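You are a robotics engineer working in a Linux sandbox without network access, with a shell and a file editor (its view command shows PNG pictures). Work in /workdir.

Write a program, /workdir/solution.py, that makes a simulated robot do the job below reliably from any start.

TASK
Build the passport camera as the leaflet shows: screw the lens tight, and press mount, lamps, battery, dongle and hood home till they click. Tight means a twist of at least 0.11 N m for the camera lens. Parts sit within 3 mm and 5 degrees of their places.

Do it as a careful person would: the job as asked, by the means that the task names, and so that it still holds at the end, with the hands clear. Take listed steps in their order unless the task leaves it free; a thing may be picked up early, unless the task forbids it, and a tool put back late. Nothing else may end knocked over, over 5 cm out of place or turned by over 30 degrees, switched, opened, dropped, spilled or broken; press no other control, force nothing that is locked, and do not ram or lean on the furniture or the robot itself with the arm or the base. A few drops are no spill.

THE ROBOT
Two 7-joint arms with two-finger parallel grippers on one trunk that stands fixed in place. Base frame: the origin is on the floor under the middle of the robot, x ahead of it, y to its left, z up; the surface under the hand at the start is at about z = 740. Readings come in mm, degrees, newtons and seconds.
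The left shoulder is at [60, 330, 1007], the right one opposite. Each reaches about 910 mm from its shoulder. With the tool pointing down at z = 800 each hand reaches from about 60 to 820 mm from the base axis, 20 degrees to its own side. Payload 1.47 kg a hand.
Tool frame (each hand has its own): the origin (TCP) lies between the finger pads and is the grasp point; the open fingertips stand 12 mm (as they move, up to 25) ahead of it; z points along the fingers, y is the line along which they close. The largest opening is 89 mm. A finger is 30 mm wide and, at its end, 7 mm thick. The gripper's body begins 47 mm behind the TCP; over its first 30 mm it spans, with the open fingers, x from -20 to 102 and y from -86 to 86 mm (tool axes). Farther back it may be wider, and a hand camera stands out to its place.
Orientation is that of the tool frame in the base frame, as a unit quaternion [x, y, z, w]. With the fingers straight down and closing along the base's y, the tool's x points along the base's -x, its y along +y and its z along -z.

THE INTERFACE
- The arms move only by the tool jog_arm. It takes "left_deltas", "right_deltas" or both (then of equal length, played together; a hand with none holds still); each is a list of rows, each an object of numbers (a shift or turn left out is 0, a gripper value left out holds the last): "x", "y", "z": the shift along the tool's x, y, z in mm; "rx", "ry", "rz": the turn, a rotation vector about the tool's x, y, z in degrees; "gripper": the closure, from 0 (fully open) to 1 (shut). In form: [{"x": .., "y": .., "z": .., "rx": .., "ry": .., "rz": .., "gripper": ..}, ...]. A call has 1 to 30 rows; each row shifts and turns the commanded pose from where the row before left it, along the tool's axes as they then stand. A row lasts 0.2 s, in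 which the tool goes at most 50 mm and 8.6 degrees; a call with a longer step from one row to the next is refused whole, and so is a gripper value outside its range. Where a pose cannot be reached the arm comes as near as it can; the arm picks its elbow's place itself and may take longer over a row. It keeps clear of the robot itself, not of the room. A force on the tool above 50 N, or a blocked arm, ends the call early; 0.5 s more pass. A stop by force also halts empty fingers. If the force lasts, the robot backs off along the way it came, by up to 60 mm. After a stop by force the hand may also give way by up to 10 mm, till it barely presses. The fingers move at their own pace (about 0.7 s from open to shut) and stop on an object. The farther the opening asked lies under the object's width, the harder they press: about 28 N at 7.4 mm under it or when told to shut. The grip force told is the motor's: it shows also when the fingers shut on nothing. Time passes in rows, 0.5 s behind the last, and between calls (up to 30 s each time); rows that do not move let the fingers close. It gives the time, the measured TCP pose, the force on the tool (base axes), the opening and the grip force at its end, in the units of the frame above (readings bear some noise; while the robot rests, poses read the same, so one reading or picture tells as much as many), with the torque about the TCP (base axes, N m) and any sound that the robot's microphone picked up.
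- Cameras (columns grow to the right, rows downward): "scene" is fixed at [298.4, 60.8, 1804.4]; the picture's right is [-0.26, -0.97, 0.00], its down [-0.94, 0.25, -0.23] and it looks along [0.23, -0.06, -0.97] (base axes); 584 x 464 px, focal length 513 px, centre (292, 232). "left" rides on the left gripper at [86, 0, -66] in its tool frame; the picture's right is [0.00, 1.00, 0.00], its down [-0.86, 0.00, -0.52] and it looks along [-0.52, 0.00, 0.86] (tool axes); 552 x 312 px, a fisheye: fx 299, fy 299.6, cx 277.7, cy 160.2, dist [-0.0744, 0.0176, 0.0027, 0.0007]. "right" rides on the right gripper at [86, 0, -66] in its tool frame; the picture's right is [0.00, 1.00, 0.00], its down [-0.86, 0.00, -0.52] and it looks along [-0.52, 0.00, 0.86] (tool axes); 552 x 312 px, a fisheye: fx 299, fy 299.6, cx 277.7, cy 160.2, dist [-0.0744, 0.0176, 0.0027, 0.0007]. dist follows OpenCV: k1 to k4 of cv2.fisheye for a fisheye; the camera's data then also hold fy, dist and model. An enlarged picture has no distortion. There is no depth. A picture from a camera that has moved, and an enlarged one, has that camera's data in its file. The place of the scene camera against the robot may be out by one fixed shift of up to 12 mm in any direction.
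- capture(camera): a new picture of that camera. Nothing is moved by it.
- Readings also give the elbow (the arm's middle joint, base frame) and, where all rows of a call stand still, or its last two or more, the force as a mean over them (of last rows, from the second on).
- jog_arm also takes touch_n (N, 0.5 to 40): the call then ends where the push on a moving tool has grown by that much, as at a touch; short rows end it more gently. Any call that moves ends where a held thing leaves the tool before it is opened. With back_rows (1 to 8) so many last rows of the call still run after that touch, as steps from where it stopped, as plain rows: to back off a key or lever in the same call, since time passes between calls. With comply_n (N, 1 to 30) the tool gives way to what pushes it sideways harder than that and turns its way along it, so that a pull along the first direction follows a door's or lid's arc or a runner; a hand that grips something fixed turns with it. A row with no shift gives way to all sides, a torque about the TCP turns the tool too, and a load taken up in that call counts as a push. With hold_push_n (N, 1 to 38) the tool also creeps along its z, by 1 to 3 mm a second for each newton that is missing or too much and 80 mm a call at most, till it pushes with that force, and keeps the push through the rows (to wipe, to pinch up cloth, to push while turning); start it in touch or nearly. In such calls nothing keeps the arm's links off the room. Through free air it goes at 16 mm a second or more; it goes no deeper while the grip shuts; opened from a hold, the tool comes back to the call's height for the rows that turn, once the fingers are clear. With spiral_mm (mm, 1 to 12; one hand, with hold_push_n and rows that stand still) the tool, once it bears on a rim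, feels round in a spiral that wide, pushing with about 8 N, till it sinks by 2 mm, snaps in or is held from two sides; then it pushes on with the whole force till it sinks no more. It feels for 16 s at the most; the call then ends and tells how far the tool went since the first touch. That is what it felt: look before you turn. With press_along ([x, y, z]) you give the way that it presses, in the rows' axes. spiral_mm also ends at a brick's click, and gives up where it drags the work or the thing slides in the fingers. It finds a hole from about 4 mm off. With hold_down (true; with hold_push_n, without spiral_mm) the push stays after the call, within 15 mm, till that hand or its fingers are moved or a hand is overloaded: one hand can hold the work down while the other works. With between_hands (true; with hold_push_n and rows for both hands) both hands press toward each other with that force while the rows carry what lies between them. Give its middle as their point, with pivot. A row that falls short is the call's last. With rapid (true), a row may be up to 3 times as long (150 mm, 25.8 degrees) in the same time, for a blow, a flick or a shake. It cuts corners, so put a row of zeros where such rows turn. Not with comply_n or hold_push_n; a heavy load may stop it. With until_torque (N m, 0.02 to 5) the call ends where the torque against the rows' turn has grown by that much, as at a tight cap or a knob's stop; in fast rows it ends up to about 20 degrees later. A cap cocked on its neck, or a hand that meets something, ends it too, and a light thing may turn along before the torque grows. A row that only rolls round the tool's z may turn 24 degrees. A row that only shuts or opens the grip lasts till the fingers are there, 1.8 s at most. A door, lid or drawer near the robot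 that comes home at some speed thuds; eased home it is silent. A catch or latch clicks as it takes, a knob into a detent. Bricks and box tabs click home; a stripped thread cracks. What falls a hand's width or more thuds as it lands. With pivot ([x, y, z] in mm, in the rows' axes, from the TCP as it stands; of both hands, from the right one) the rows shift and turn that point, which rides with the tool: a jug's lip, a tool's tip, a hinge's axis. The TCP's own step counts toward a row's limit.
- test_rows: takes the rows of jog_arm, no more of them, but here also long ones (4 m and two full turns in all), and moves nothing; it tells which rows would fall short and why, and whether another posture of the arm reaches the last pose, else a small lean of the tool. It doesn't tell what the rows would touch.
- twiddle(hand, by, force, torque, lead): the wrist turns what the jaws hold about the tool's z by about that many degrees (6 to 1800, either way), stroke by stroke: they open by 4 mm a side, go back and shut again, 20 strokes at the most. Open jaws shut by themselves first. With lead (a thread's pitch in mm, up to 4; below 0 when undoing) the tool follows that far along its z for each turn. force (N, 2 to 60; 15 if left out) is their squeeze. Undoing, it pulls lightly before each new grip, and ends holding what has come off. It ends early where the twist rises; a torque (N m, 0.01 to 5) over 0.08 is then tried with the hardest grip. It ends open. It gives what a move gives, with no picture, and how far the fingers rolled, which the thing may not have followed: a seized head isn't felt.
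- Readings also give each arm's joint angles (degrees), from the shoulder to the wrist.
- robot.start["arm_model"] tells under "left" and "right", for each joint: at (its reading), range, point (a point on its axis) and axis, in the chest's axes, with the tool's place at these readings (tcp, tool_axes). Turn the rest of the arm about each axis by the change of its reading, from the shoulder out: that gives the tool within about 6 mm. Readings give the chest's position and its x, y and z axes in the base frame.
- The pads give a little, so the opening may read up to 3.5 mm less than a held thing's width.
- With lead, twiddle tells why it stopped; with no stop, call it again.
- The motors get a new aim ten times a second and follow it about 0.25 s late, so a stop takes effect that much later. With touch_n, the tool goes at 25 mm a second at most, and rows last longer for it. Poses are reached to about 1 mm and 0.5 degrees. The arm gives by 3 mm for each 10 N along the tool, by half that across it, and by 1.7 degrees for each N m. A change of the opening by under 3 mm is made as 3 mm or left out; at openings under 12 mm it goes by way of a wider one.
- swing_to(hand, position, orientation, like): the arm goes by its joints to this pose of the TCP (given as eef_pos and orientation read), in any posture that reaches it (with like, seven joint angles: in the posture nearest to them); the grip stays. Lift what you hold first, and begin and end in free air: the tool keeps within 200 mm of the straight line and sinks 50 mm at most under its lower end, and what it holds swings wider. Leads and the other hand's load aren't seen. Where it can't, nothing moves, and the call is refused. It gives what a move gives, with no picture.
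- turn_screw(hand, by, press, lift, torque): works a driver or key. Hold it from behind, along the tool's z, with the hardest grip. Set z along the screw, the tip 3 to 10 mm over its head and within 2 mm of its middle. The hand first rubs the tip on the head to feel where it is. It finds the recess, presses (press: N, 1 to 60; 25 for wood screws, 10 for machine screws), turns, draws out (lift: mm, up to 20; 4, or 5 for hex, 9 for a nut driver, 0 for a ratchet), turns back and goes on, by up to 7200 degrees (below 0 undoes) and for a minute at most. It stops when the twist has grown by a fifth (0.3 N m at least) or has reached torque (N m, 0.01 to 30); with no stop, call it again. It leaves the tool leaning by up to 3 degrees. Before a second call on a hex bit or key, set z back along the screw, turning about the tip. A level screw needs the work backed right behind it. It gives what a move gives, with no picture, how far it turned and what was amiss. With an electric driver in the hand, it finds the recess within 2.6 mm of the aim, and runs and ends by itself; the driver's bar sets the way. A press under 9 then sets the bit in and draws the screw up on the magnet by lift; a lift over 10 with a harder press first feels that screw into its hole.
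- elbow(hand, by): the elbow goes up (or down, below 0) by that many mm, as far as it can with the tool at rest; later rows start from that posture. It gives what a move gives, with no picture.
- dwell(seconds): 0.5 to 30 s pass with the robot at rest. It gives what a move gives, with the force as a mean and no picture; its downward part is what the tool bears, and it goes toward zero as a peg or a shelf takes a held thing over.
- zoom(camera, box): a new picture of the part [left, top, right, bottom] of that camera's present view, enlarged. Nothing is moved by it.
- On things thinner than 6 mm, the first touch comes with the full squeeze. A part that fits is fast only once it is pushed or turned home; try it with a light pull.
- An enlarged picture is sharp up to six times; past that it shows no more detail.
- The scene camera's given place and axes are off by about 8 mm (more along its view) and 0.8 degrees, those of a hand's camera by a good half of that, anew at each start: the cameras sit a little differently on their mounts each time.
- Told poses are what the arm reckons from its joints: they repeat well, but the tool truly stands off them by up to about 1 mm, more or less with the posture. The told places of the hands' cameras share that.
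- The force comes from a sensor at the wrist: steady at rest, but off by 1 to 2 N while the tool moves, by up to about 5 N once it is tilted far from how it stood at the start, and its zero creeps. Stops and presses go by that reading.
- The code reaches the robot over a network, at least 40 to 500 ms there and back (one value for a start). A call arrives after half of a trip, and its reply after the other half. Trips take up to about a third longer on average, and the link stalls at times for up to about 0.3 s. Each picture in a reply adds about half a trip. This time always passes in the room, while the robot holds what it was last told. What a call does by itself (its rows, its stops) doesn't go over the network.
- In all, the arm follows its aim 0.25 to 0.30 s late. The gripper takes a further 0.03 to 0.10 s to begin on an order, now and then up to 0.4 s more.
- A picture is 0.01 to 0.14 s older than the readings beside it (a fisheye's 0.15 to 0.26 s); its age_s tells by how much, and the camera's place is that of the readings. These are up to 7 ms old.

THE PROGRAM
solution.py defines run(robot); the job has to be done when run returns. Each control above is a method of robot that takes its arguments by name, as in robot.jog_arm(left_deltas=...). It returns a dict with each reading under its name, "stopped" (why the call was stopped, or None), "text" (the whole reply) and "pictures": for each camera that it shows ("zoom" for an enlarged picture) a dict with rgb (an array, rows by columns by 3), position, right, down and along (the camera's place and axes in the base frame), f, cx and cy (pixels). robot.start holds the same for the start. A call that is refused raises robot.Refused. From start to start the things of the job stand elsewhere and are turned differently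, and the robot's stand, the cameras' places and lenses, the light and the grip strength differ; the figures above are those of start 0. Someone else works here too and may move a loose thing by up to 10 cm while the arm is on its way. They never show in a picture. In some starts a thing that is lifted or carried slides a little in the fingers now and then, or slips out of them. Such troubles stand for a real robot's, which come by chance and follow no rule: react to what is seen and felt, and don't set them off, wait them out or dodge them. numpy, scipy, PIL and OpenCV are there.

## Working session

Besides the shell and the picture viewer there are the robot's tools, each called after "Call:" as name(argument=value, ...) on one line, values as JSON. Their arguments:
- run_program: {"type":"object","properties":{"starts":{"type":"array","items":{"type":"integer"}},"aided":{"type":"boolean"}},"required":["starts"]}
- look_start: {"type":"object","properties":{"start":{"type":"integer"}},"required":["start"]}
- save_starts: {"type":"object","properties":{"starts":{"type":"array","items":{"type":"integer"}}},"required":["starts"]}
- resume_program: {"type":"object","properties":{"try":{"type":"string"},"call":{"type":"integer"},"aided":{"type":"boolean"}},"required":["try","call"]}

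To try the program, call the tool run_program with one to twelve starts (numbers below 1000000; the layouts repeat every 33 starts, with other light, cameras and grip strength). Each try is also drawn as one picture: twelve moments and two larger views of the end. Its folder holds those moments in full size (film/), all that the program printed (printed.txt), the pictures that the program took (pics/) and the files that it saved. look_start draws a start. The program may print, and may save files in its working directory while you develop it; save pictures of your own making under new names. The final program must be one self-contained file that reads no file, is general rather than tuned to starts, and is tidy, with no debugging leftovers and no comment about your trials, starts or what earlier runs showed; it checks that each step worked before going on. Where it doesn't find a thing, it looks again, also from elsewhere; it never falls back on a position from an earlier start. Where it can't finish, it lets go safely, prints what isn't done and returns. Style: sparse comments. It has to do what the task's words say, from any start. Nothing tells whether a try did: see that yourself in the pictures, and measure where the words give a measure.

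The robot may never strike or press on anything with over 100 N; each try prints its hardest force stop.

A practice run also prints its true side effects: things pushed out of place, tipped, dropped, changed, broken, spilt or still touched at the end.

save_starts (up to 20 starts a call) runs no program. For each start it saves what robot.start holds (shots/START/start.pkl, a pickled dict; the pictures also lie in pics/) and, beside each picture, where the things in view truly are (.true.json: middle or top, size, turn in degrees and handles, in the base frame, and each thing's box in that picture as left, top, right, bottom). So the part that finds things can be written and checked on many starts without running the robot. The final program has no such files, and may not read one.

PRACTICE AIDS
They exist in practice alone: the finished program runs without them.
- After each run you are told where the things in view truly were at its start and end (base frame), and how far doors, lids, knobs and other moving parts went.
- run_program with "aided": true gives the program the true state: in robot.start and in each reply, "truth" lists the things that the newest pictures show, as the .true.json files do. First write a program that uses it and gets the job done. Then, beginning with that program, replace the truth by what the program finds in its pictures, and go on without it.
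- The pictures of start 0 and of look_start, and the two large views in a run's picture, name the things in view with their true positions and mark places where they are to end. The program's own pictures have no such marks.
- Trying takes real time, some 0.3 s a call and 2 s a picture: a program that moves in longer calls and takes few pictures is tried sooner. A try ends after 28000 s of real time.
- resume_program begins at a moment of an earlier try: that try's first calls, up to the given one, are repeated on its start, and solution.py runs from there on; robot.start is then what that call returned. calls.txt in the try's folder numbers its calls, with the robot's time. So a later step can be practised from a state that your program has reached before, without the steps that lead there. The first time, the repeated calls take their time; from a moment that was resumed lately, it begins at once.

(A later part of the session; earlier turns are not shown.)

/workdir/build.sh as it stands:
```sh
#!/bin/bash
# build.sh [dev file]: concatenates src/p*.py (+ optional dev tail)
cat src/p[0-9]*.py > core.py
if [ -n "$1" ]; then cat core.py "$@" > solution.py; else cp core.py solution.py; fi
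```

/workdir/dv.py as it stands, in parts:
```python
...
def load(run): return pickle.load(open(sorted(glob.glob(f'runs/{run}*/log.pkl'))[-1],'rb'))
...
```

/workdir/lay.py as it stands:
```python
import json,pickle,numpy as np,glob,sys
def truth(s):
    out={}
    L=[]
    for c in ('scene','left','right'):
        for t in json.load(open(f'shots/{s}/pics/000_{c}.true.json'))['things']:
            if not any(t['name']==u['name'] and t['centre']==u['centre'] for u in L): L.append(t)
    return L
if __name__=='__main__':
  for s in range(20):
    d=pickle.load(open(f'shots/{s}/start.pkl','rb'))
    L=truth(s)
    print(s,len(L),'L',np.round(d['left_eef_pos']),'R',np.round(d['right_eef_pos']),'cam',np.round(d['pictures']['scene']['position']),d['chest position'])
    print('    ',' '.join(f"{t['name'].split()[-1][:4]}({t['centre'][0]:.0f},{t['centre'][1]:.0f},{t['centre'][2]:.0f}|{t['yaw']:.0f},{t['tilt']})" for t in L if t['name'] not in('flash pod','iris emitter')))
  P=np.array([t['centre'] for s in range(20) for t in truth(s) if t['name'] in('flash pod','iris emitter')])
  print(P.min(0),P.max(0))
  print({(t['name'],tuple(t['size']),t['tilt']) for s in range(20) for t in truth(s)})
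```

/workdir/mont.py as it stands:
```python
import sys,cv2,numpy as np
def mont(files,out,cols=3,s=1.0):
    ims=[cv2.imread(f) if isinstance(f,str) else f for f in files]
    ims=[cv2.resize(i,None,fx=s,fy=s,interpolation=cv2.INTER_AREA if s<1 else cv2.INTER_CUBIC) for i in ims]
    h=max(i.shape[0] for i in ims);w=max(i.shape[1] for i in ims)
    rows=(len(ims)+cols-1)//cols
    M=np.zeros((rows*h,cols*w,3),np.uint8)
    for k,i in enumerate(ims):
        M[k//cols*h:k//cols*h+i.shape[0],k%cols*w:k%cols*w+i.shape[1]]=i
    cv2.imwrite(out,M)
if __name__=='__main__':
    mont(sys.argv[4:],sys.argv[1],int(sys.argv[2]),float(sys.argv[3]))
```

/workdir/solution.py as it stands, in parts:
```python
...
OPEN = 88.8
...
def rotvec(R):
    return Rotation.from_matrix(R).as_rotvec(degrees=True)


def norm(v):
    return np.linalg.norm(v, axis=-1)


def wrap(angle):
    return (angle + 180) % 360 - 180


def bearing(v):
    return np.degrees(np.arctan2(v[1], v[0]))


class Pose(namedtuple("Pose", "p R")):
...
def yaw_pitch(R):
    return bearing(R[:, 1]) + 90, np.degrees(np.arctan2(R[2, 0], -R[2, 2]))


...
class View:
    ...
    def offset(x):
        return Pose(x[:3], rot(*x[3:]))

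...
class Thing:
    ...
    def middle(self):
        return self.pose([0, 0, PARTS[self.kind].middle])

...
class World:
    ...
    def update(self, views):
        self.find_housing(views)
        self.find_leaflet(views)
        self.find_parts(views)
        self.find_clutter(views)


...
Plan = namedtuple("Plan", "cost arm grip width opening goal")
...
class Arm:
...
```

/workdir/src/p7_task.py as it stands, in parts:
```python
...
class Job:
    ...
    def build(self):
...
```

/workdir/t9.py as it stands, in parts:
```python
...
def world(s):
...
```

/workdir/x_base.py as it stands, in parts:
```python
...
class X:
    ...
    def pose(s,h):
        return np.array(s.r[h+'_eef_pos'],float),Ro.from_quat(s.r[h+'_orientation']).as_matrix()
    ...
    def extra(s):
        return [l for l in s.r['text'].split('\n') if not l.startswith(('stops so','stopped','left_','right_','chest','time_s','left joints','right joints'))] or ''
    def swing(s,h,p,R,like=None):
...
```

```bash
cd /workdir && cat src/p6_arm.py src/p7_task.py
```

```text
# ---------------------------------------------------------------- one arm

POSTURE = [15.0, -50.0, 0.0, 130.0, 0.0, 60.0, 15.0]


class Arm:
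    def __init__(self, robot, hand):
        self.robot, self.hand = robot, hand
        self.shoulder = np.array([60.0, 330.0 * SIDE[hand], 1007.0])
        self.mount = self.offset = self.wide = self.held = None
        self.gain = 1.0
        self.failed = []
        self.call("dwell", seconds=0.5)
        self.aim, self.readings = self.pose, 1

    def call(self, name, **arguments):
        try:
            reply = getattr(self.robot, name)(**arguments)
        except self.robot.Refused as refusal:
            raise Setback(f"{name} was refused: {refusal}") from None
        if f"{self.hand}_eef_pos" in reply:
            self.pose = Pose(np.array(reply[f"{self.hand}_eef_pos"], float),
                             Rotation.from_quat(reply[f"{self.hand}_orientation"]).as_matrix())
            self.width = reply[f"{self.hand}_width"]
            self.joints = np.array(reply[f"{self.hand}_joint angles"])
        if self.held and "held thing left the tool" in (reply["stopped"] or ""):
            self.held, self.aim, self.readings = None, self.pose, 0
            raise Setback("the part slipped out of the fingers")
        return reply

    def reluctance(self, pose):
        """A cost for turning the hand far, and for poses like those that failed."""
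        again = sum(norm(pose.p - other.p) < 25 and (pose.R * other.R).sum() > 2.85 for other in self.failed)
        return abs(twist(self, pose) - twist(self, self.aim)) / 250 + norm(pose.p - self.aim.p) / 500 + 3 * again

    def jog(self, rows, **options):
        return self.call("jog_arm", **{f"{self.hand}_deltas": rows}, **options)

    def follow(self, poses, opening=None, **options):
        """Runs through the poses; returns why it stopped early, if it did."""
        rows = []
        for a, b in zip([self.aim, *poses], poses):
            step = a.inv() @ b
            rows.append(dict(zip(("x", "y", "z", "rx", "ry", "rz"), map(float, [*step.p, *rotvec(step.R)]))))
        rows.append({})
        if opening is not None:
            rows[0]["gripper"] = float(1 - opening / OPEN)
        for first in range(0, len(rows), 30):
            stopped = self.jog(rows[first:first + 30], **options)["stopped"]
            if stopped:
                self.aim, self.readings = self.pose, 0
                return stopped
        # The commanded pose is not told: it is reckoned from the rows and from the mean of the readings.
        self.readings += 1
        goal, share = [self.aim, *poses][-1], 1 / min(self.readings, 8)
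        if norm(self.pose.p - goal.p) > 4:
            share, self.readings = 1, 0
        self.aim = goal.moved(share * (self.pose.p - goal.p)).turned(rot(*share * rotvec(self.pose.R @ goal.R.T)))
        return None

    def move(self, *corners, opening=None):
        for _ in range(3):
            poses = [pose for a, b in zip([self.aim, *corners], corners) for pose in sweep(self, a, b)]
            stopped = self.follow(poses, opening)
            goal, corners = corners[-1], corners[-1:]
            miss = norm(self.pose.p - goal.p) + 2 * norm(rotvec(self.pose.R @ goal.R.T))
            if stopped or miss > 25:
                break
            if miss < 3.5:
                return
        self.failed.append(goal)
        raise Setback(f"the {self.hand} hand did not get there")

    def rise(self, height):
        while height > 10 and spare_reach(self, self.aim.moved(height * UP)) < 2:
            height -= 5
        self.follow(sweep(self, self.aim, self.aim.moved(height * UP), 20))

    def feel(self, goal, step, force=4.0):
        """Goes toward the goal in short rows; true if something was touched."""
        count = int(np.ceil(norm(goal.p - self.aim.p) / step)) or 1
        turn = rotvec(goal.R @ self.aim.R.T)
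        poses = [self.aim.moved(s * (goal.p - self.aim.p)).turned(rot(*s * turn)) for s in np.arange(1, count + 1) / count]
        return self.follow(poses, touch_n=force) is not None

    def grip(self, opening):
        self.jog([{"gripper": float(1 - opening / OPEN)}])

    def release(self, opening):
        self.held = None
        self.grip(opening)

    def push(self, force, spiral=None):
        """Presses down, leaning toward the shoulder against the arm's give; true if something clicked."""
        outward = (self.pose.p - self.shoulder) * [1, 1, 0]
        way = self.aim.R.T @ (-UP - 0.25 * outward / norm(outward))
        options = {"spiral_mm": spiral} if spiral else {}
        reply = self.jog([{}] * 5, hold_push_n=force, press_along=way.tolist(), **options)
        self.aim, self.readings = self.pose, 0
        return bool(re.search("heard:.*(snap|click)", reply["text"]))

    def swing(self, pose):
        self.call("swing_to", hand=self.hand, position=pose.p.tolist(),
                  orientation=Rotation.from_matrix(pose.R).as_quat().tolist(), like=POSTURE)
        self.aim, self.readings = pose, 8

    def look(self, point=None, radius=None):
        """A picture from the hand's camera, enlarged about a point if one is given."""
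        if point is None:
            reply = self.call("capture", camera=self.hand)
        else:
            camera = self.pose @ self.mount @ (self.offset or at(0, 0, 0))
            half = min(self.wide.shot["f"] * radius / norm(point - camera.p), 155)
            middle = np.clip(self.wide.project(point, camera), 0.6 * half, self.wide.size - 0.6 * half)
            box = np.clip([middle - half, middle + half], 0, self.wide.size)
            reply = self.call("zoom", camera=self.hand, box=[int(v) for v in box.ravel()])
        view = View(next(iter(reply["pictures"].values())), self.offset, self.gain)
        if self.mount is None:
            self.mount, self.wide = self.pose.inv() @ view.told, view
        view.tool = view.told @ self.mount.inv()
        view.front = [(look, view.tool(points)) for look, points in finger_shape(self.width)]
        return view

    def calibrate(self):
        self.call("dwell", seconds=1)
        self.mount = None
        self.look()
        views = [self.look(self.pose([0, 50 * s, 0]), 25) for s in (1, -1)]
        widths = [self.width] * 2
        self.grip(22)
        self.call("dwell", seconds=0.5)
        views.append(self.look(self.pose([0, 0, 8]), 30))
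        self.offset, share = calibrate(views, widths + [self.width])
        self.grip(OPEN)
        return share > 0.4


# ---------------------------------------------------------------- the job

class Job:
    def __init__(self, robot):
        self.arms = [Arm(robot, hand) for hand in HANDS]
        self.world = World()
        self.surveys = 0

    # ---- getting about

    def travel(self, arm, goal, opening=None):
        for other in self.arms:
            if other is not arm and other.aim.p[1] * SIDE[other.hand] < 200 + max(goal.p[1] * SIDE[other.hand], 60):
                self.park(other)
        self.cross(arm, goal, opening)

    def cross(self, arm, goal, opening=None):
        points = hand_points(round(max(arm.width, opening or 0)))
        if arm.held:
            outline_points = arm.held.pose(POINTS[arm.held.kind][::3])
            points = np.vstack([points, np.c_[outline_points, np.zeros(len(outline_points))]])
        corners = route(arm, arm.aim, goal, points, self.world.obstacles())
        if opening is not None and norm(corners[0].p - arm.aim.p) > 3 and arm.aim.p[2] < TABLE + 100:
            arm.move(corners.pop(0))
        arm.move(*corners, opening=opening)

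    def park(self, arm):
        side = SIDE[arm.hand]
        if arm.aim.p[1] * side < 520 or arm.aim.p[0] > 400:
            self.cross(arm, Pose(np.array([330, 530 * side, 960.0]), pointing(30 * side)))

    def prepare(self):
        for arm in sorted(self.arms, key=lambda arm: -arm.pose.p[1] * SIDE[arm.hand]):
            arm.swing(Pose(np.array([390, 230 * SIDE[arm.hand], 1080.0]), pointing(0, 31)))
        for arm in self.arms:
            for shift in ([0, 0, 0], [100, 0, 0], [0, 100 * SIDE[arm.hand], 0]):
                arm.move(arm.aim.moved(shift), opening=OPEN)
                if arm.calibrate():
                    break

    def survey(self):
        """Looks over the whole table, from other places each time."""
        shift = np.array([(0, 0), (25, -70), (-25, 60), (10, -120)][self.surveys % 4])
        self.surveys += 1
        stations = np.array([(380, 230), (530, 290), (670, 230)]) + shift
        views = []
        for arm in self.arms:
            own = []
            for x, y in stations:
                pose = Pose(np.array([x, y * SIDE[arm.hand], 1080.0]), pointing(0, 31 if x < 600 else 36))
                if own or self.surveys == 1:
                    arm.move(pose)
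                else:
                    self.travel(arm, pose, OPEN)
                    if np.abs(arm.joints[2::2]).max() > 50:
                        arm.swing(pose)
                own.append(arm.look())
            if self.surveys == 1:
                arm.gain = white_balance(own)
                for view in own:
                    view.rgb *= np.float32(arm.gain)
            views += own
        self.world.update(views)

    # ---- taking a part

    def choose(self, thing, place, takers):
        """A plan to seat the thing, or to set it down at a better spot first; and whether it seats."""
        seat = self.world.housing @ at(*place)
        direct = plan_seating(takers, thing, seat, self.world)
        if direct is None or direct.cost > 13:
            relay = plan_relay(self.arms, takers, thing, seat, self.world)
            if relay and (direct is None or relay.cost + 1 < direct.cost):
                return relay, False
        if direct is None:
            raise Setback(f"no way to take the {thing.kind}")
        return direct, True

    def examine(self, arm, thing):
        """Finds from close by how the thing lies."""
        kind, part = thing.kind, PARTS[thing.kind]
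        view = arm.look(thing.middle, 0.5 * np.ptp(POINTS[kind], axis=0).max() + 30)
        level = self.world.level(thing.middle)
        levels = [level + RAILS, level] if kind == "board" else [level]
        behind = self.world.pieces(self.world.assembly()) if level > TABLE else []
        options = []
        for rest in part.rests:
            for level in levels:
                pose, score = match(view, kind, resting(kind, rest, thing.middle, level, 8), 22)
                turning = 0 if is_round(kind) and abs(pose.R[2, 2]) > 0.9 else 4
                pose, share = fit_pose(view, kind, pose, [2, 2, 0.3, 0, 0, turning], 2.5, behind=behind, before=view.front)
                options.append((share + min(score, 0.5), pose))
            if max(o[0] for o in options) > 1.05:
                break
        merit, pose = max(options, key=lambda o: o[0])
        if merit < 0.6:
            raise Setback(f"the {kind} is not where it was")
        if kind in ("board", "mount"):
            pose = by_pin_holes(view, kind, pose)
            pose, _ = fit_pose(view, kind, pose, [1, 1, 0.5, 0, 0, 1], 1, behind=behind, before=view.front)
        thing.pose = pose

    def take(self, thing, place):
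        """Grips the thing; returns the plan and whether that leads to the seat."""
        plan, seats = self.choose(thing, place, self.arms)
        for _ in range(4):
            arm = plan.arm
            self.travel(arm, plan.grip.moved(LOOK_RISE * UP), plan.opening)
            self.examine(arm, thing)
            plan, seats = self.choose(thing, place, [arm])
            above = plan.grip.moved(LOOK_RISE * UP)
            if norm(above.p - arm.aim.p) < 14 and norm(rotvec(above.R @ arm.aim.R.T)) < 20:
                break
        self.cross(arm, above, plan.opening)
        if arm.feel(plan.grip, 4, 5):
            if arm.pose.p[2] > plan.grip.p[2] + 3:
                arm.failed.append(plan.grip)
                raise Setback(f"the fingers met something over the {thing.kind}")
            arm.follow([arm.aim.moved(1.5 * UP)])
        arm.grip(0)
        if abs(arm.width - plan.width) > 3:
            arm.failed.append(plan.grip)
            arm.grip(plan.opening)
            raise Setback(f"the fingers missed the {thing.kind}")
        arm.held = Thing(thing.kind, centred(arm.pose.inv() @ thing.pose, thing.kind))
        self.world.loose.remove(thing)
        return plan, seats

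    def set_down(self, arm, goal):
        """Lowers the held thing onto the table and lets go."""
        kind, hold = arm.held.kind, arm.held.pose
        tool = goal @ hold.inv()
        self.travel(arm, tool.moved(30 * UP))
        arm.feel(tool.moved(8 * UP), 4, 5) or arm.feel(tool.moved(-3 * UP), 1.5)
        thing = Thing(kind, goal)
        self.world.loose.append(thing)
        arm.release(min(arm.width + 14, OPEN))
        arm.rise(35)

    def put_aside(self, arm):
        thing = Thing(arm.held.kind, arm.aim @ arm.held.pose)
        plan = Plan(0, arm, arm.aim, arm.width, arm.width, None)
        options = [option._replace(cost=option.cost + rank / 2 + 20 * (1 - option.goal.R[2] @ thing.pose.R[2]) * (thing.kind != "dongle"))
                   for rank, spot in enumerate(free_spots(self.world, None, thing.middle - [120, 0, 0]))
                   for option in settings_down(plan, thing, spot, near(self.world.obstacles(), spot))]
        if not options:
            raise Setback("no room to set the part down")
        self.set_down(arm, cheapest(options).goal)

    # ---- seating a part

    def sight(self, arm, place):
        """With the part over its seat: finds it in the fingers and gives the pose that it is to take."""
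        world, kind = self.world, arm.held.kind
        part, seat = PARTS[kind], world.housing @ at(*place)
        view = arm.look(seat.p + (part.rim + 8) * UP, 62)
        assembly = world.assembly()
        held, share = fit_pose(view, kind, view.tool @ arm.held.pose, [2, 0.4, 1, 0.3, 2, 0.3], 4, view.tool.R,
                               behind=world.pieces(assembly) + view.front)
        hold = view.tool.inv() @ held
        if share < 0.4:
            raise Setback(f"the {kind} has shifted in the fingers")
        arm.held.pose = hold
        cover = view.front + Thing(kind, held).pieces()
        housing, share = fit_pose(view, "housing", world.housing, [3, 3, 0.7, 0, 0, 1], 4,
                                  before=world.pieces(assembly[1:]) + cover)
        if share < 0.35:
            raise Setback("the housing is not where it was")
        world.housing = housing.moved((TABLE - housing.p[2]) * UP)
        seat = housing @ at(*place)
        for rank, thing in enumerate(assembly[1:], 1):
            if thing.kind == part.base:
                start = housing @ at(*world.seated[rank - 1][1])
                base, share = fit_pose(view, part.base, start, [1, 1, 0.2, 0, 0, 0.5], 1.5, behind=world.pieces(assembly[:rank]),
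                                       before=world.pieces(assembly[rank + 1:]) + cover)
                if share > 0.4:
                    seat = seat.moved((base.p - start.p) * [1, 1, 0])
        if is_round(kind):
            return Pose(seat.p, rot(*np.degrees(np.cross(held.R[:, 2], UP))) @ held.R)
        return Pose(seat.p, seat.R if seat.R[:, 0] @ held.R[:, 0] > 0 else seat.R @ rot(z=180))

    def insert(self, arm, goal, place):
        """Brings the held part into its seat; returns whether it clicked."""
        kind = arm.held.kind
        part = PARTS[kind]
        for spiral in (3, 4, 6):
            self.travel(arm, (goal @ arm.held.pose.inv()).moved((part.rim + 11) * UP))
            goal = self.sight(arm, place)
            home = goal @ arm.held.pose.inv()

            def height():
                return (arm.pose @ arm.held.pose).p[2] - goal.p[2]

            arm.move(home.moved((part.rim + 4) * UP))
            arm.feel(home.moved(-3 * UP), 1.5)
            clicked = arm.push(7)
            if kind == "lens":
                return self.screw(arm, goal)
            if not clicked and height() > part.rim - 1.7:
                clicked = arm.push(8 if part.press is None else 18, spiral)
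            if clicked or height() < part.rim - 1.7:
                if part.press is not None and not clicked:
                    clicked = arm.push(20)
                return clicked
            arm.rise(10)
        raise Setback(f"the {kind} does not go into its seat")

    def screw(self, arm, goal):
        start, rolled = arm.pose.p[2], 0
        arm.held = None
        for _ in range(4):
            reply = arm.call("twiddle", hand=arm.hand, by=900, force=15, torque=0.17, lead=1.5)
            arm.aim, arm.readings = arm.pose, 0
            if "torque" in (reply["stopped"] or ""):
                return True
        return False

    def press(self, arm, kind, place):
        """Presses a part home with the fingertips; returns whether it clicked and how far above home it stands."""
        part = PARTS[kind]
        top = self.world.housing([*place[:2], place[2] + POINTS[kind][:, 2].max()])
        width = part.press or 0
        plan = plan_touch([arm], top, width, self.world)
        if plan is None:
            raise Setback(f"no way to press the {kind}")
        self.travel(arm, plan.grip.moved((part.rim + 12) * UP), width)
        arm.feel(plan.grip.moved(-3 * UP), 1.5)
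        clicked = any(arm.push(force) for force in ((8,) if part.press is None else (20, 30, 38, 38)))
        height = arm.pose.p[2] - plan.grip.p[2]
        arm.rise(25)
        return clicked, height

    def install(self, kind, place):
        world, part = self.world, PARTS[kind]
        for _ in range(4):
            things = [t for t in world.loose if t.kind == kind]
            if not things:
                raise Setback(f"no {kind} is in sight")
            thing = max(things, key=lambda t: t.middle[0] + 1000 * min(t.score, 0.3))
            plan, seats = self.take(thing, place)
            if seats:
                break
            self.set_down(plan.arm, plan.goal)
        else:
            raise Setback(f"the {kind} cannot be brought to its seat")
        arm = plan.arm
        clicked = self.insert(arm, plan.goal, place)
        arm.release(max(openings(plan.width)[1], arm.width))
        world.seated.append((kind, place))
        arm.rise(POINTS[kind][:, 2].max() - part.lows[0] + 16)
        if not clicked and kind not in ("board", "lens"):
            clicked, height = self.press(arm, kind, place)
            if not clicked and height > 1.5:
                world.seated.remove((kind, place))
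                raise Setback(f"the {kind} does not go home")

    def recover(self):
        for arm in self.arms:
            arm.rise(25)
            if arm.held:
                self.put_aside(arm)
        self.survey()

    def build(self):
        self.prepare()
        self.survey()
        for step in STEPS:
            for kind, place in sorted(step, key=lambda s: -self.world.housing(s[1])[0]):
                for attempt in range(6):
                    try:
                        if attempt:
                            self.recover()
                        self.install(kind, place)
                        break
                    except Setback as setback:
                        print(f"{kind}: {setback}")
                else:
                    return


def run(robot):
    job = Job(robot)
    job.build()
    for arm in job.arms:
        job.park(arm)
```

```bash
cd /workdir && cat dv.py t9.py && ls v runs runs/010_start0 runs/009* | head -100
```

```text
from core import *
import pickle,glob
from mont import mont
from x_base import CAM_R
from lay import truth
np.set_printoptions(precision=2,suppress=True,linewidth=200)
KIND={'camera housing':'housing','sensor board':'board','lens filter':'filter','lens mount':'mount','camera lens':'lens','lens hood':'hood','iris emitter':'emitter','flash pod':'pod','camera battery':'battery','signing dongle':'dongle'}
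def load(run): return pickle.load(open(sorted(glob.glob(f'runs/{run}*/log.pkl'))[-1],'rb'))
MOUNT={'left':Pose(np.array([86.1,-.35,-67.1]),Rotation.from_matrix(CAM_R.T).as_matrix()),'right':Pose(np.array([86.55,-.55,-65.85]),Rotation.from_matrix(CAM_R.T).as_matrix())}
def mk(c,off=None,gain=1.):
    v=View(c,off,gain);h=c['hand'];v.tool=v.told@MOUNT[h].inv();v.w=c['state'][h+'_width'];v.front=[(l,v.tool(p)) for l,p in finger_shape(v.w)];return v
_c={}
def cal010(s,h):
    if (s,h) not in _c:
        L=load(f'010_start{s}');I=(2,3,9) if h=='left' else (6,7,11);V=[mk(L[i]) for i in I]
        off,sh=calibrate(V,[v.w for v in V]);_c[s,h]=off,white_balance([mk(L[i],off) for i in((0,8) if h=='left' else (4,10))]),sh
    return _c[s,h]
def tpose(t):
    k=KIND[t['name']];c=t['centre']
    if k=='dongle': return Pose(np.array([c[0],c[1],746.]),rot(z=t['yaw'])@rot(x=90))@at(0,0,-22)
    return at(c[0],c[1],t['foot_top_z'][0],t['yaw'])
def show(v,items,s=1):
    im=np.clip(v.shot['rgb'][...,::-1],0,255).astype(np.uint8);im=cv2.resize(im,None,fx=s,fy=s,interpolation=cv2.INTER_CUBIC).copy()
    for P in items:
        for u in (v.project(P)+.5)*s-.5: cv2.circle(im,(int(u[0]*8),int(u[1]*8)),8,(255,0,255),-1,cv2.LINE_AA,3)
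    return im
from dv import *
import time,sys
class FA(Arm):
    def __init__(s,h): s.hand=h;s.shoulder=np.array([60.,330*SIDE[h],1007]);s.failed=[];s.aim=Pose(np.array([330,530*SIDE[h],960.]),pointing(30*SIDE[h]));s.held=None
def world(s):
    w=World();T=truth(s)
    for t in T:
        k=KIND[t['name']]
        if k=='housing':w.housing=tpose(t)
        else:w.loose.append(Thing(k,tpose(t)))
    c=w.housing(slab(115,77.5,0));f=at(max(c[:,0].max()+25,745),w.housing.p[1]-20,740)
    w.leaflet=[solid("mirror", f(slab(95 - z / 4, 218, z - 20, 95 + z / 4 - 10)),f(slab(95 - z / 4, 218, z, 95 + z / 4 - 10))) for z in range(20, 300, 20)]
    return w
for s in map(int,sys.argv[1:]):
    j=Job.__new__(Job);j.arms=[FA(h) for h in HANDS];j.world=w=world(s);o=[];t0=time.time()
    for step in STEPS:
        for kind,place in sorted(step,key=lambda s:-w.housing(s[1])[0]):
            th=[t for t in w.loose if t.kind==kind]
            if not th: w.seated.append((kind,place));continue
            th=max(th,key=lambda t:t.middle[0]);txt=kind[:3]
            for _ in range(3):
                try: p,seats=j.choose(th,place,j.arms)
                except Setback as e: txt+=' FAIL';break
                hold=p.grip.inv()@th.pose;tool=p.goal@hold.inv();a=p.arm
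                txt+=f" {a.hand[0]}{yaw_pitch(p.grip.R)[1]:.0f}"+(f">{yaw_pitch(tool.R)[1]:.0f}" if kind=='dongle' else '')+f":{p.cost:.0f}"
                try:
                    route(a,a.aim,p.grip.moved(50*UP),hand_points(round(p.opening)),w.obstacles())
                    pts=hold(POINTS[kind][::3]);route(a,p.grip,tool.moved((PARTS[kind].rim+11 if seats else 30)*UP),np.r_[hand_points(round(p.width)),np.c_[pts,0*pts[:,0]]],w.obstacles(th))
                except Setback: txt+='NOWAY'
                a.aim=tool.moved(40*UP);th.pose=p.goal
                if seats:break
            w.loose.remove(th);w.seated.append((kind,place));o.append(txt)
    print(s,round(time.time()-t0),'|'.join(o))
runs:
002_start0
003_start0
004_start0
005_start0
006_start0
007_start0
008_start0
009_start0
010_start0
010_start1
010_start2
010_start3
010_start4
010_start5

runs/009_start0:
calls.txt
film
film.png
log.pkl
pics
printed.txt
solution.py

runs/010_start0:
calls.txt
film
film.png
log.pkl
pics
printed.txt
solution.py

v:
a.png
b.png
```

View /workdir/start0/pics/000_scene.png

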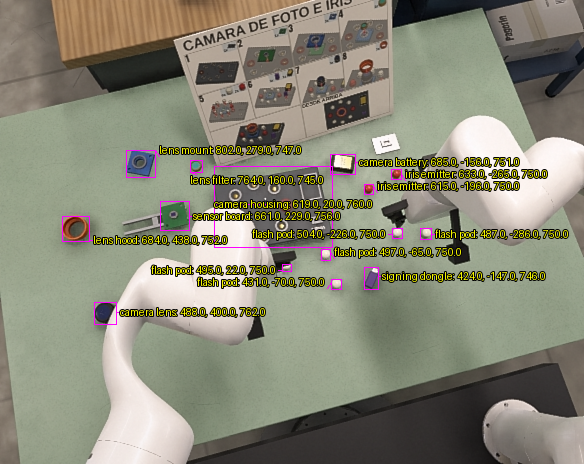

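```bash
cd /workdir && head -30 runs/009_start0/calls.txt; tail -30 runs/009_start0/solution.py; cat mont.py; python -c "
import pickle
L=pickle.load(open('runs/009_start0/log.pkl','rb'))
print(type(L),len(L));
for e in L[:2]:
    print({k:(v if k!='rgb' else v.shape) for k,v in e.items()})
" | cut -c1-2500
```

```text
1 4.0 s swing_to
2 8.3 s swing_to
3 10.1 s jog_arm
4 11.8 s jog_arm
5 13.8 s jog_arm
6 15.5 s jog_arm
7 18.3 s jog_arm
8 20.4 s jog_arm
9 20.7 s zoom
10 24.4 s jog_arm
11 25.7 s jog_arm
12 27.4 s jog_arm
13 30.8 s jog_arm
14 33.5 s jog_arm
15 35.6 s jog_arm
16 37.3 s jog_arm
17 40.0 s jog_arm
18 41.6 s jog_arm
19 41.9 s zoom
20 45.4 s jog_arm
21 47.3 s jog_arm
22 49.2 s jog_arm
23 51.2 s jog_arm
24 52.9 s jog_arm
25 54.6 s jog_arm
26 57.5 s jog_arm
27 60.0 s jog_arm
28 61.6 s jog_arm
29 62.8 s jog_arm
30 64.9 s jog_arm
    h='left';C=HP(-30,0)+[-1,.5]
    print(x.r['left_joint angles'])
    push(x,h,6,lean=.25)
    for by in (180,360,720,720):
        t=x.r['time_s']
        r=x.call('twiddle',hand=h,by=by,lead=1.5,torque=.16,force=15);print(round(x.r['time_s']-t),r['stopped'],x.r['left_moment'],x.r['left_joint angles']);x.say(h)
        tru(x,'camera lens','housing')
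    x.cmd[h]=x.pose(h);x.n[h]=0
    x.go(h,x.cmd[h][0]+70*UP,step=20,v=False)
    x.go(h,[600,300,900],down(0),v=False)
    pick(x,h,(684,438.7),754,0,0,52,'hood')
    x.go(h,[684,438,900],down(0),v=False)
    p,R=gpose(C,850,0,0,52);x.go(h,p+15*UP,R);look(x,h,p+R[:,2]*45,60)
    x.go(h,p-40*UP,step=2,touch_n=4)
    for n in (8,14,20,26):
        push(x,h,n,lean=.25)
        if 'snap' in x.r['text']:break
    look(x,h,x.cmd[h][0]+R[:,2]*25,60)
    leave(x,h,52)
    x.go(h,[350,400,950],down(0),v=False)
    h='right'
    for xy,top in ((HP(88,30),793),((616,-9),788)):
        p,R=gpose(xy,top,-3,0,0);x.go(h,p+70*UP,R,grip=1,v=False);x.go(h,p+10*UP,v=False);x.go(h,p-5*UP,step=2,touch_n=4)
        for n in (14,20,26,32,38):
            push(x,h,n,lean=.3)
            if 'snap' in x.r['text']:break
        x.go(h,x.cmd[h][0]+70*UP,step=20,v=False)
    x.go(h,[350,-400,950],down(0),v=False)
    tru(x,'batt','iris','hood','camera lens')
    x.save()
import sys,cv2,numpy as np
def mont(files,out,cols=3,s=1.0):
    ims=[cv2.imread(f) if isinstance(f,str) else f for f in files]
    ims=[cv2.resize(i,None,fx=s,fy=s,interpolation=cv2.INTER_AREA if s<1 else cv2.INTER_CUBIC) for i in ims]
    h=max(i.shape[0] for i in ims);w=max(i.shape[1] for i in ims)
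    rows=(len(ims)+cols-1)//cols
    M=np.zeros((rows*h,cols*w,3),np.uint8)
    for k,i in enumerate(ims):
        M[k//cols*h:k//cols*h+i.shape[0],k%cols*w:k%cols*w+i.shape[1]]=i
    cv2.imwrite(out,M)
if __name__=='__main__':
    mont(sys.argv[4:],sys.argv[1],int(sys.argv[2]),float(sys.argv[3]))
<class 'list'> 2
{'position': array([707.7,  51.7, 955.2]), 'right': array([-0.001 , -1.    , -0.0011]), 'down': array([-8.570e-01,  2.000e-04,  5.153e-01]), 'along': array([-0.5153,  0.0014, -0.857 ]), 'f': 599.9, 'cx': 275.0, 'cy': 227.4, 'age_s': 0.183, 'rgb': (552, 552, 3), 'tag': '', 'hand': 'left', 'box': [np.float64(161.8375334136045), np.float64(62.55066492225126), np.float64(395.0149621110457), np.float64(295.72809361969246)], 'state': {'stopped': None, 'time_s': 407.7, 'left_eef_pos': [621.7, 51.3, 887.8], 'left_orientation': [1.0, 0.0, 0.001, -0.001], 'left_ft_force': [0.6, 0.1, 0.0], 'left_moment': [0.0, 0.09, 0.0], 'left_width': 51.3, 'left_grasp_force': 27.8, 'left_joint angles': [21.1, 34.8, 7.2, 81.9, -4.7, 63.5, 29.1], 'left_elbow': [253.8, 248.1, 1218.0], 'right_eef_pos': [349.7, -399.7, 950.4], 'right_orientation': [1.0, 0.002, -0.001, 0.0], 'right_ft_force': [-0.3, -0.1, 0.5], 'right_moment': [0.02, -0.04, 0.01], 'right_width': 42.0, 'right_grasp_force': 0.0, 'right_joint angles': [13.8, -36.9, -24.1, 149.5, -15.6, 65.9, 0.4], 'right_elbow': [-69.1, -384.0, 1269.8], "left joints allow a turn about the tool's z of": [220.0, -160.0], 'chest position': [0.2, -0.1, 1007.0], 'chest axes': [[1.0, 0.0, 0.0], [0.0, 1.0, 0.0], [0.0, 0.0, 1.0]], 'stopped in row 7 (left hand)': "the force on the tool changed by as much as was asked; the commanded pose now lies on the row's line, as far along as the tool got", 'truth': [{'name': 'camera housing', 'centre': [618.0, 21.0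, 760.0], 'size': [230.0, 155.0, 41.0], 'yaw': -93.0, 'tilt': 0, 'foot_top_z': [740.0, 781.0]}, {'name': 'sensor board', 'centre': [620.0, 50.0, 772.0], 'size': [52.0, 52.0, 12.0], 'yaw': -93.0, 'tilt': 0, 'foot_top_z': [766.0, 777.0]}, {'name': 'lens filter', 'centre': [766.0, 160.0, 745.0], 'size': [24.0, 24.0, 10.0], 'yaw': -25.0, 'tilt': 0, 'foot_top_z': [740.0, 750.0]}, {'name': 'lens mount', 'centre': [619.0, 51.0, 777.0], 'size': [52.0, 52.0, 14.0], 'yaw': -94.0, 'tilt': 0, 'foot_top_z': [770.0, 784.0]}, {'name': 'camera lens', 'centre': [619.0, 51.0, 801.0], 'size': [42.0, 42.0, 44.0], 'yaw': 172.0, 'tilt': 0, 'foot_top_z': [779.0, 823.0]}, {'name': 'lens hood', 'centre': [621.0, 51.0, 863.0], 'size': [52.0, 52.0, 24.0], 'yaw': -8.0, 'tilt': 0, 'foot_top_z': [851.0, 875.0]}, {'name': 'iris emitter', 'centre': [633.0, -265.0, 750.0], 'size': [19.0, 19.0, 20.0], 'yaw': -179.0, 'tilt': 0, 'foot_top_z': [740.0, 761.0]}, {'name': 'flash pod', 'centre': [605.0, -322.0, 750.0], 'size': [19.0, 19.0, 2
{'position': array([704.7,  52.4, 920. ]), 'right': array([ 0.    , -1.    ,  0.0066]), 'down': array([-0.8654,  0.0032,  0.5012]), 'along': array([-0.5012, -0.0057, -0.8654]), 'f': 457.7, 'cx': 277.4, 'cy': 198.6, 'age_s': 0.18, 'rgb': (552, 552, 3), 'tag': '', 'hand': 'left', 'box': [np.float64(134.4505847373474), np.float64(81.95685257949651), np.float64(420.22952547403054), 312], 'state': {'stopped': None, 'time_s': 418.7, 'left_eef_pos': [619.6, 51.5, 851.2], 'left_orientation': [1.0, 0.001, 0.01, 0.003], 'left_ft_force': [-2.6, 0.3, 19.9], 'left_moment': [0.06, 0.07, 0.07], 'left_width': 51.3, 'left_grasp_force': 27.6, 'left_joint angles': [21.1, 36.0, 6.9, 86.5, -5.0, 56.7, 29.5], 'left_elbow': [257.9, 247.0, 1213.0], 'right_eef_pos': [349.3, -399.6, 950.5], 'right_orientation':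 [1.0, 0.002, -0.001, 0.0], 'right_ft_force': [-0.3, -0.1, 0.4], 'right_moment': [0.03, -0.04, 0.01], 'right_width': 42.0, 'right_grasp_force': 0.1, 'right_joint angles': [13.8, -36.9, -24.1, 149.5, -15.6, 65.9, 0.5], 'right_elbow': [-69.1, -384.0, 1269.8], "left joints allow a turn about the tool's z of": [230.0, -170.0], 'chest position': [-0.2, -0.1, 1007.0], 'chest axes': [[1.0, 0.0, 0.0005], [0.0, 1.0, 0.0], [-0.0005, 0.0, 1.0]], 'stopped in row 7 (left hand)': "the force on the tool changed by as much as was asked; the commanded pose now lies on the row's line, as far along as the tool got", 'truth': [{'name': 'camera housing', 'centre': [618.0, 21.0, 760.0], 'size': [230.0, 155.0, 41.0], 'yaw': -93.0, 'tilt': 0, 'foot_top_z': [740.0, 781.0]}, {'name': 'sensor board', 'centre': [620.0, 50.0, 772.0], 'size': [52.0, 52.0, 12.0], 'yaw': -93.0, 'tilt': 0, 'foot_top_z': [766.0, 777.0]}, {'name': 'lens filter', 'centre': [766.0, 160.0, 745.0], 'size': [24.0, 24.0, 10.0], 'yaw': -25.0, 'tilt': 0, 'foot_top_z': [740.0, 750.0]}, {'name': 'lens mount', 'centre': [619.0, 51.0, 777.0], 'size': [52.0, 52.0, 14.0], 'yaw': -94.0, 'tilt': 0, 'foot_top_z': [770.0, 784.0]}, {'name': 'camera lens', 'centre': [620.0, 51.0, 801.0], 'size': [42.0, 42.0, 44.0], 'yaw': 172.0, 'tilt': 0, 'foot_top_z': [779.0, 823.0]}, {'name': 'lens hood', 'centre': [620.0, 51.0, 827.0], 'size': [52.0, 52.0, 24.0], 'yaw': -10.0, 'tilt': 0, 'foot_top_z': [815.0, 839.0]}, {'name': 'iris emitter', 'centre': [633.0, -265.0, 750.0], 'size': [19.0, 19.0, 20.0], 'yaw': -179.0, 'tilt': 0, 'foot_top_z': [740.0, 761.0]}, {'name': 'flash pod', 'centre': [605.0, -322.0, 750.0], 'size': [19.0, 19.0, 20.0], 'yaw': 2.0, 'tilt
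```

```bash
cd /workdir && cat > dev.py <<'EOF'


# ================================================================ DEV ONLY
import pickle, time, traceback, base64, zlib, builtins
np.set_printoptions(precision=1, suppress=True, linewidth=200)
_LOG = open('log.txt', 'w')
_D = dict(n=0, t=0, truth=[], recs=[], states={}, depth=0, views=[], job=None)
RESUME = None
_KIND = {'camera housing': 'housing', 'sensor board': 'board', 'lens filter': 'filter', 'lens mount': 'mount', 'camera lens': 'lens', 'lens hood': 'hood', 'iris emitter': 'emitter', 'flash pod': 'pod', 'camera battery': 'battery', 'signing dongle': 'dongle'}
def log(*a): builtins.print(' ' * _D['depth'], *a, file=_LOG, flush=True)
def print(*a):
    log('PRINT', *a); builtins.print(f"[{_D['n']}]", *a)
def enc(o):
    if isinstance(o, Pose): return ('#Pose', o.p, o.R)
    if isinstance(o, Thing): return ('#Thing', enc(o.__dict__))
    if isinstance(o, World): return ('#World', enc(o.__dict__))
    if isinstance(o, View): return ('#View', enc({k: v for k, v in o.__dict__.items() if k not in ('rgb', 'classes')}))
    if isinstance(o, Arm): return ('#Arm', enc({k: v for k, v in o.__dict__.items() if k != 'robot'}))
    if isinstance(o, Job): return ('#Job', enc({k: v for k, v in o.__dict__.items() if k != 'robot'}))
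    if isinstance(o, dict): return {k: enc(v) for k, v in o.items()}
    if isinstance(o, (list, tuple)) and not hasattr(o, '_fields'): return type(o)(enc(v) for v in o)
    if hasattr(o, '_fields'): return None
    return o.copy() if isinstance(o, np.ndarray) and o.size < 1000 else o
def dec(o):
    if isinstance(o, tuple) and o and isinstance(o[0], str) and o[0][:1] == '#':
        if o[0] == '#Pose': return Pose(o[1], o[2])
        x = object.__new__(globals()[o[0][1:]]); x.__dict__.update(dec(o[1]))
        if o[0] == '#View':
            x.classes = {}; x.rgb = cv2.GaussianBlur(x.shot['rgb'].astype(np.float32), (0, 0), 0.7) * np.float32(getattr(x, 'gain', 1))
        return x
    if isinstance(o, dict): return {k: dec(v) for k, v in o.items()}
    if isinstance(o, (list, tuple)): return type(o)(dec(v) for v in o)
    return o
def fmt(o):
    if isinstance(o, Pose):
        y, p = yaw_pitch(o.R)
        return f"<{o.p[0]:.1f},{o.p[1]:.1f},{o.p[2]:.1f} " + (f"y{wrap(y):.0f} p{p:.0f}>" if o.R[2, 2] < -0.3 else f"yaw{bearing(o.R[:,0]):.1f} z{o.R[2,2]:.3f}>")
    if isinstance(o, Thing): return f"{o.kind}{fmt(o.pose)}"
    if isinstance(o, Arm): return o.hand[0].upper()
    if isinstance(o, Plan): return f"Plan({o.cost:.1f} {o.arm.hand[0]} {fmt(o.grip)} w{o.width} o{o.opening:.0f} -> {fmt(o.goal)})"
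    if isinstance(o, (View, Job, World)): return ''
    if isinstance(o, (float, np.floating)): return f"{o:.2f}"
    if isinstance(o, (list, tuple)): return '(' + ' '.join(fmt(v) for v in o[:6]) + ')'
    return str(o).replace('\n', ' ')[:70]
def true_near(kind, p):
    c = [t for t in _D['truth'] if _KIND.get(t['name']) == kind]
    if not c: return ''
    t = min(c, key=lambda t: norm(np.array(t['centre']) - p))
    return f"TRUE {t['centre']} yaw{t['yaw']} tilt{t['tilt']} z{t['foot_top_z']}"
_call = Arm.call
def call(self, name, **k):
    _D['n'] += 1
    rows = k.get(self.hand + '_deltas')
    d = f"{len(rows)}r" + ''.join(f" g{(1 - r['gripper']) * OPEN:.0f}" for r in rows if 'gripper' in r) if rows else ''
    d += ''.join(f" {a}={fmt(b)}" for a, b in k.items() if 'deltas' not in a and a not in ('hand', 'like', 'press_along', 'orientation', 'camera'))
    orig = getattr(self.robot, name); got = []
    class R:
        Refused = self.robot.Refused
    def f(**kk):
        got.append(orig(**kk)); return got[0]
    rb = self.robot; r = R(); setattr(r, name, f); self.robot = r
    try:
        return _call(self, name, **k)
    finally:
        self.robot = rb
        if got:
            r = got[0]; _D['t'] = r.get('time_s', _D['t']); _D['last'] = r
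            if r.get('truth'): _D['truth'] = r['truth']
            h = self.hand
            s = ''
            if h + '_eef_pos' in r:
                s = f"{fmt(self.pose)} w{self.width} F{r[h + '_ft_force']}"
                if name in ('swing_to', 'twiddle') or abs(self.joints[[2, 4]]).max() > 60 or abs(self.joints[6]) > 140: s += f" J{np.round(self.joints).astype(int)}"
            known = ('time_s', 'left_', 'right_', 'chest', 'truth', 'left joints', 'right joints')
            extra = ' | '.join(l.strip() for l in r.get('text', '').split('\n') if l.strip() and not l.strip().startswith(known)) if name not in ('zoom', 'capture') else ''
            extra = extra.replace("the force on the tool changed by as much as was asked; the commanded pose now lies on the row's line, as far along as the tool got", 'TOUCH')
            log(f"#{_D['n']} {_D['t']:.0f}s {h[0].upper()} {name} {d} => {s} {extra[:330]}")
        else: log(f"#{_D['n']} {name} {d} REFUSED")
Arm.call = call
_look = Arm.look
def look(self, *a, **k):
    v = _look(self, *a, **k); v.hand = self.hand; v.n = _D['n']; v.offset = self.offset; v.owner = self.hand; v.gain = self.gain; v.width = self.width; _D['views'].append(v); return v
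Arm.look = look
def trace(owner, name, after=None, record=False, quiet=False):
    f = getattr(owner, name, None) if owner else globals().get(name)
    if f is None: return
    def g(*a, **k):
        if not quiet: log(f"{name}({' '.join(fmt(x) for x in a)})")
        rec = None
        if record:
            job = _D['job']; rec = dict(name=name, n=_D['n'], args=enc(a[1:]), job=enc(job) if job else None, truth=_D['truth']); nv = len(_D['views'])
        _D['depth'] += 1; t0 = time.process_time(); out = None
        try:
            out = f(*a, **k)
            if out is not None or after: log(f"{name + ' ' if quiet else ''}-> {fmt(out)} {after(out, *a) if after else ''}" + (f" cpu{time.process_time() - t0:.1f}" if time.process_time() - t0 > 1.5 else ''))
            return out
        except Setback as e:
            log(f"SETBACK in {name}: {e}"); raise
        finally:
            _D['depth'] -= 1
            if rec:
                for v in _D['views'][nv:]: v.gain = next(x for x in _D['job'].arms if x.hand == v.hand).gain
                rec.update(views=enc(_D['views'][nv:]), out=enc(out), after=enc(_D['job']), truth_after=_D['truth']); _D['recs'].append(rec)
    setattr(owner, name, g) if owner else globals().__setitem__(name, g)
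def _survey(out, job, *a):
    w = job.world
    return f"housing {fmt(w.housing)} loose " + ' '.join(f"{t.kind[:3]}({t.middle[0]:.0f},{t.middle[1]:.0f}):{t.score:.2f}" for t in w.loose) + f" clutter {len(w.clutter)}"
trace(Job, 'survey', _survey, True)
trace(Job, 'examine', lambda o, j, arm, t, *a: fmt(t) + true_near(t.kind, t.pose.p), True)
trace(Job, 'sight', lambda o, j, arm, *a: f"hold {fmt(arm.held.pose)} at {fmt(arm.pose @ arm.held.pose)} {true_near(arm.held.kind, arm.pose.p)} housing {fmt(j.world.housing)} {true_near('housing', 0)}", True)
for n in ('inspect', 'check', 'locate', 'verify'): trace(Job, n, None, True)
trace(Job, 'choose', quiet=True)
for n in ('take', 'set_down', 'put_aside', 'insert', 'screw', 'press', 'recover', 'park', 'drag', 'prepare'): trace(Job, n)
trace(Arm, 'calibrate', lambda o, a: f"{fmt(a.offset.p)} {rotvec(a.offset.R)}")
_fp = fit_pose
def fit_pose(view, kind, pose, *a, **k):
    out = _fp(view, kind, pose, *a, **k)
    if _D.get('live'): log(f"fit {kind} moved {out[0].p - pose.p} turn {rotvec(out[0].R @ pose.R.T)} share {out[1]:.2f}")
    return out
_install = Job.install
def install(self, kind, place, *a):
    _D['states'][_D['n']] = enc(self)
    log(f"==== INSTALL {kind} {np.round(place)} after call {_D['n']}")
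    _install(self, kind, place, *a)
    log(f"==== DONE {kind}", true_near(kind, self.world.housing(place)), 'want', self.world.housing(place))
Job.install = install
_init = Job.__init__
def init(self, robot):
    _D['job'] = self; _D['live'] = True
    if RESUME:
        n, st = pickle.loads(zlib.decompress(base64.b64decode(RESUME)))
        self.__dict__.update(dec(st).__dict__); _D['n'] = n; self.robot = robot
        for a in self.arms: a.robot = robot
        self.prepare = lambda: None
        def once(): del self.survey
        self.survey = once
    else: _init(self, robot)
Job.__init__ = init
_enc = enc
def enc(o):
    if isinstance(o, Job): return ('#Job', _enc({k: v for k, v in o.__dict__.items() if k != 'robot' and not callable(v)}))
    return _enc(o)
_run = run
def run(robot):
    try: _run(robot)
    except BaseException:
        log(traceback.format_exc()); builtins.print(traceback.format_exc()[-900:])
    finally:
        pickle.dump(dict(recs=_D['recs'], states=_D['states']), open('log.pkl', 'wb'))
        builtins.print('calls', _D['n'], 'time', _D['t'])
EOF
cat > mkres.py <<'EOF'
# mkres.py RUNDIR CALL : builds solution.py that resumes from the state saved after that call
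import sys,pickle,zlib,base64,os,glob
d=sorted(glob.glob(f'runs/{sys.argv[1]}*'))[0]
S=pickle.load(open(d+'/log.pkl','rb'))['states'];n=int(sys.argv[2]);st=S[n]
for a in st[1]['arms']:
    w=a[1]['wide'][1];w['shot']=dict(w['shot'],rgb=w['shot']['rgb']*0)
open('v/res.py','w').write(f"RESUME = {base64.b64encode(zlib.compress(pickle.dumps((n,st)))).decode()!r}\n")
os.system('./build.sh dev.py v/res.py '+' '.join(sys.argv[3:]));print(d,n,os.path.getsize('solution.py'))
EOF
python - <<'EOF'
s=open('src/p7_task.py').read()
s=s.replace("""                for attempt in range(6):
                    try:""","""                if (kind, place) in self.world.seated:
                    continue
                for attempt in range(2):
                    try:""")
open('src/p7_task.py','w').write(s)
EOF
./build.sh dev.py && python -c "import solution" && rm -f log.txt
```

```text
(no output)
```

Call:
run_program(starts=[0], aided=true)

```text
start 0: the program ran to its end; ended at 437 s after 202 calls; force stops 0; side effects: none; picture: runs/011_start0/film.png
truly, at the start (base frame, mm): camera housing middle [619.0, 20.0, 760.0], turned -93.0 degrees; sensor board middle [661.0, 229.0, 756.0], turned -90.0 degrees; lens filter middle [764.0, 160.0, 745.0], turned -23.0 degrees; lens mount middle [802.0, 279.0, 747.0], turned -115.0 degrees; camera lens middle [488.0, 400.0, 762.0], turned -179.0 degrees; lens hood middle [684.0, 438.0, 752.0], turned -8.0 degrees; iris emitter middle [633.0, -265.0, 750.0], turned -179.0 degrees; flash pod middle [605.0, -322.0, 750.0], turned 2.0 degrees; flash pod middle [497.0, -65.0, 750.0], turned -152.0 degrees; flash pod middle [431.0, -70.0, 750.0], turned -15.0 degrees; iris emitter middle [615.0, -196.0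, 750.0], turned 93.0 degrees; flash pod middle [495.0, 22.0, 750.0], turned -169.0 degrees; flash pod middle [487.0, -286.0, 750.0], turned -30.0 degrees; flash pod middle [504.0, -226.0, 750.0], turned -75.0 degrees; camera battery middle [685.0, -156.0, 751.0], turned -24.0 degrees; signing dongle middle [424.0, -147.0, 746.0], turned -130.0 degrees
truly, at the end (base frame, mm): camera housing middle [619.0, 20.0, 760.0], turned -93.0 degrees; sensor board middle [622.0, 50.0, 772.0], turned -94.0 degrees; lens filter middle [620.0, 50.0, 783.0], turned -96.0 degrees; lens mount middle [621.0, 50.0, 777.0], turned -94.0 degrees; camera lens middle [488.0, 400.0, 762.0], turned -179.0 degrees; lens hood middle [684.0, 438.0, 752.0], turned -8.0 degrees; iris emitter middle [625.0, 110.0, 777.0], turned -149.0 degrees; flash pod middle [681.0, 47.0, 777.0], turned 32.0 degrees; flash pod middle [661.0, 5.0, 777.0], turned -151.0 degrees; flash pod middle [431.0, -70.0, 750.0], turned -15.0 degrees; iris emitter middle [617.0, -10.0, 777.0], turned 108.0 degrees; flash pod middle [581.0, 95.0, 777.0], turned -169.0 degrees; flash pod middle [420.0, 60.0, 750.0], turned 15.0 degrees; flash pod middle [666.0, 90.0, 777.0], turned -45.0 degrees; camera battery middle [685.0, -156.0, 751.0], turned -24.0 degrees; signing dongle middle [424.0, -147.0, 746.0], turned -130.0 degrees
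[180] pod: the pod has shifted in the fingers
[201] pod: no way to take the pod
calls 202 time 437.1
```

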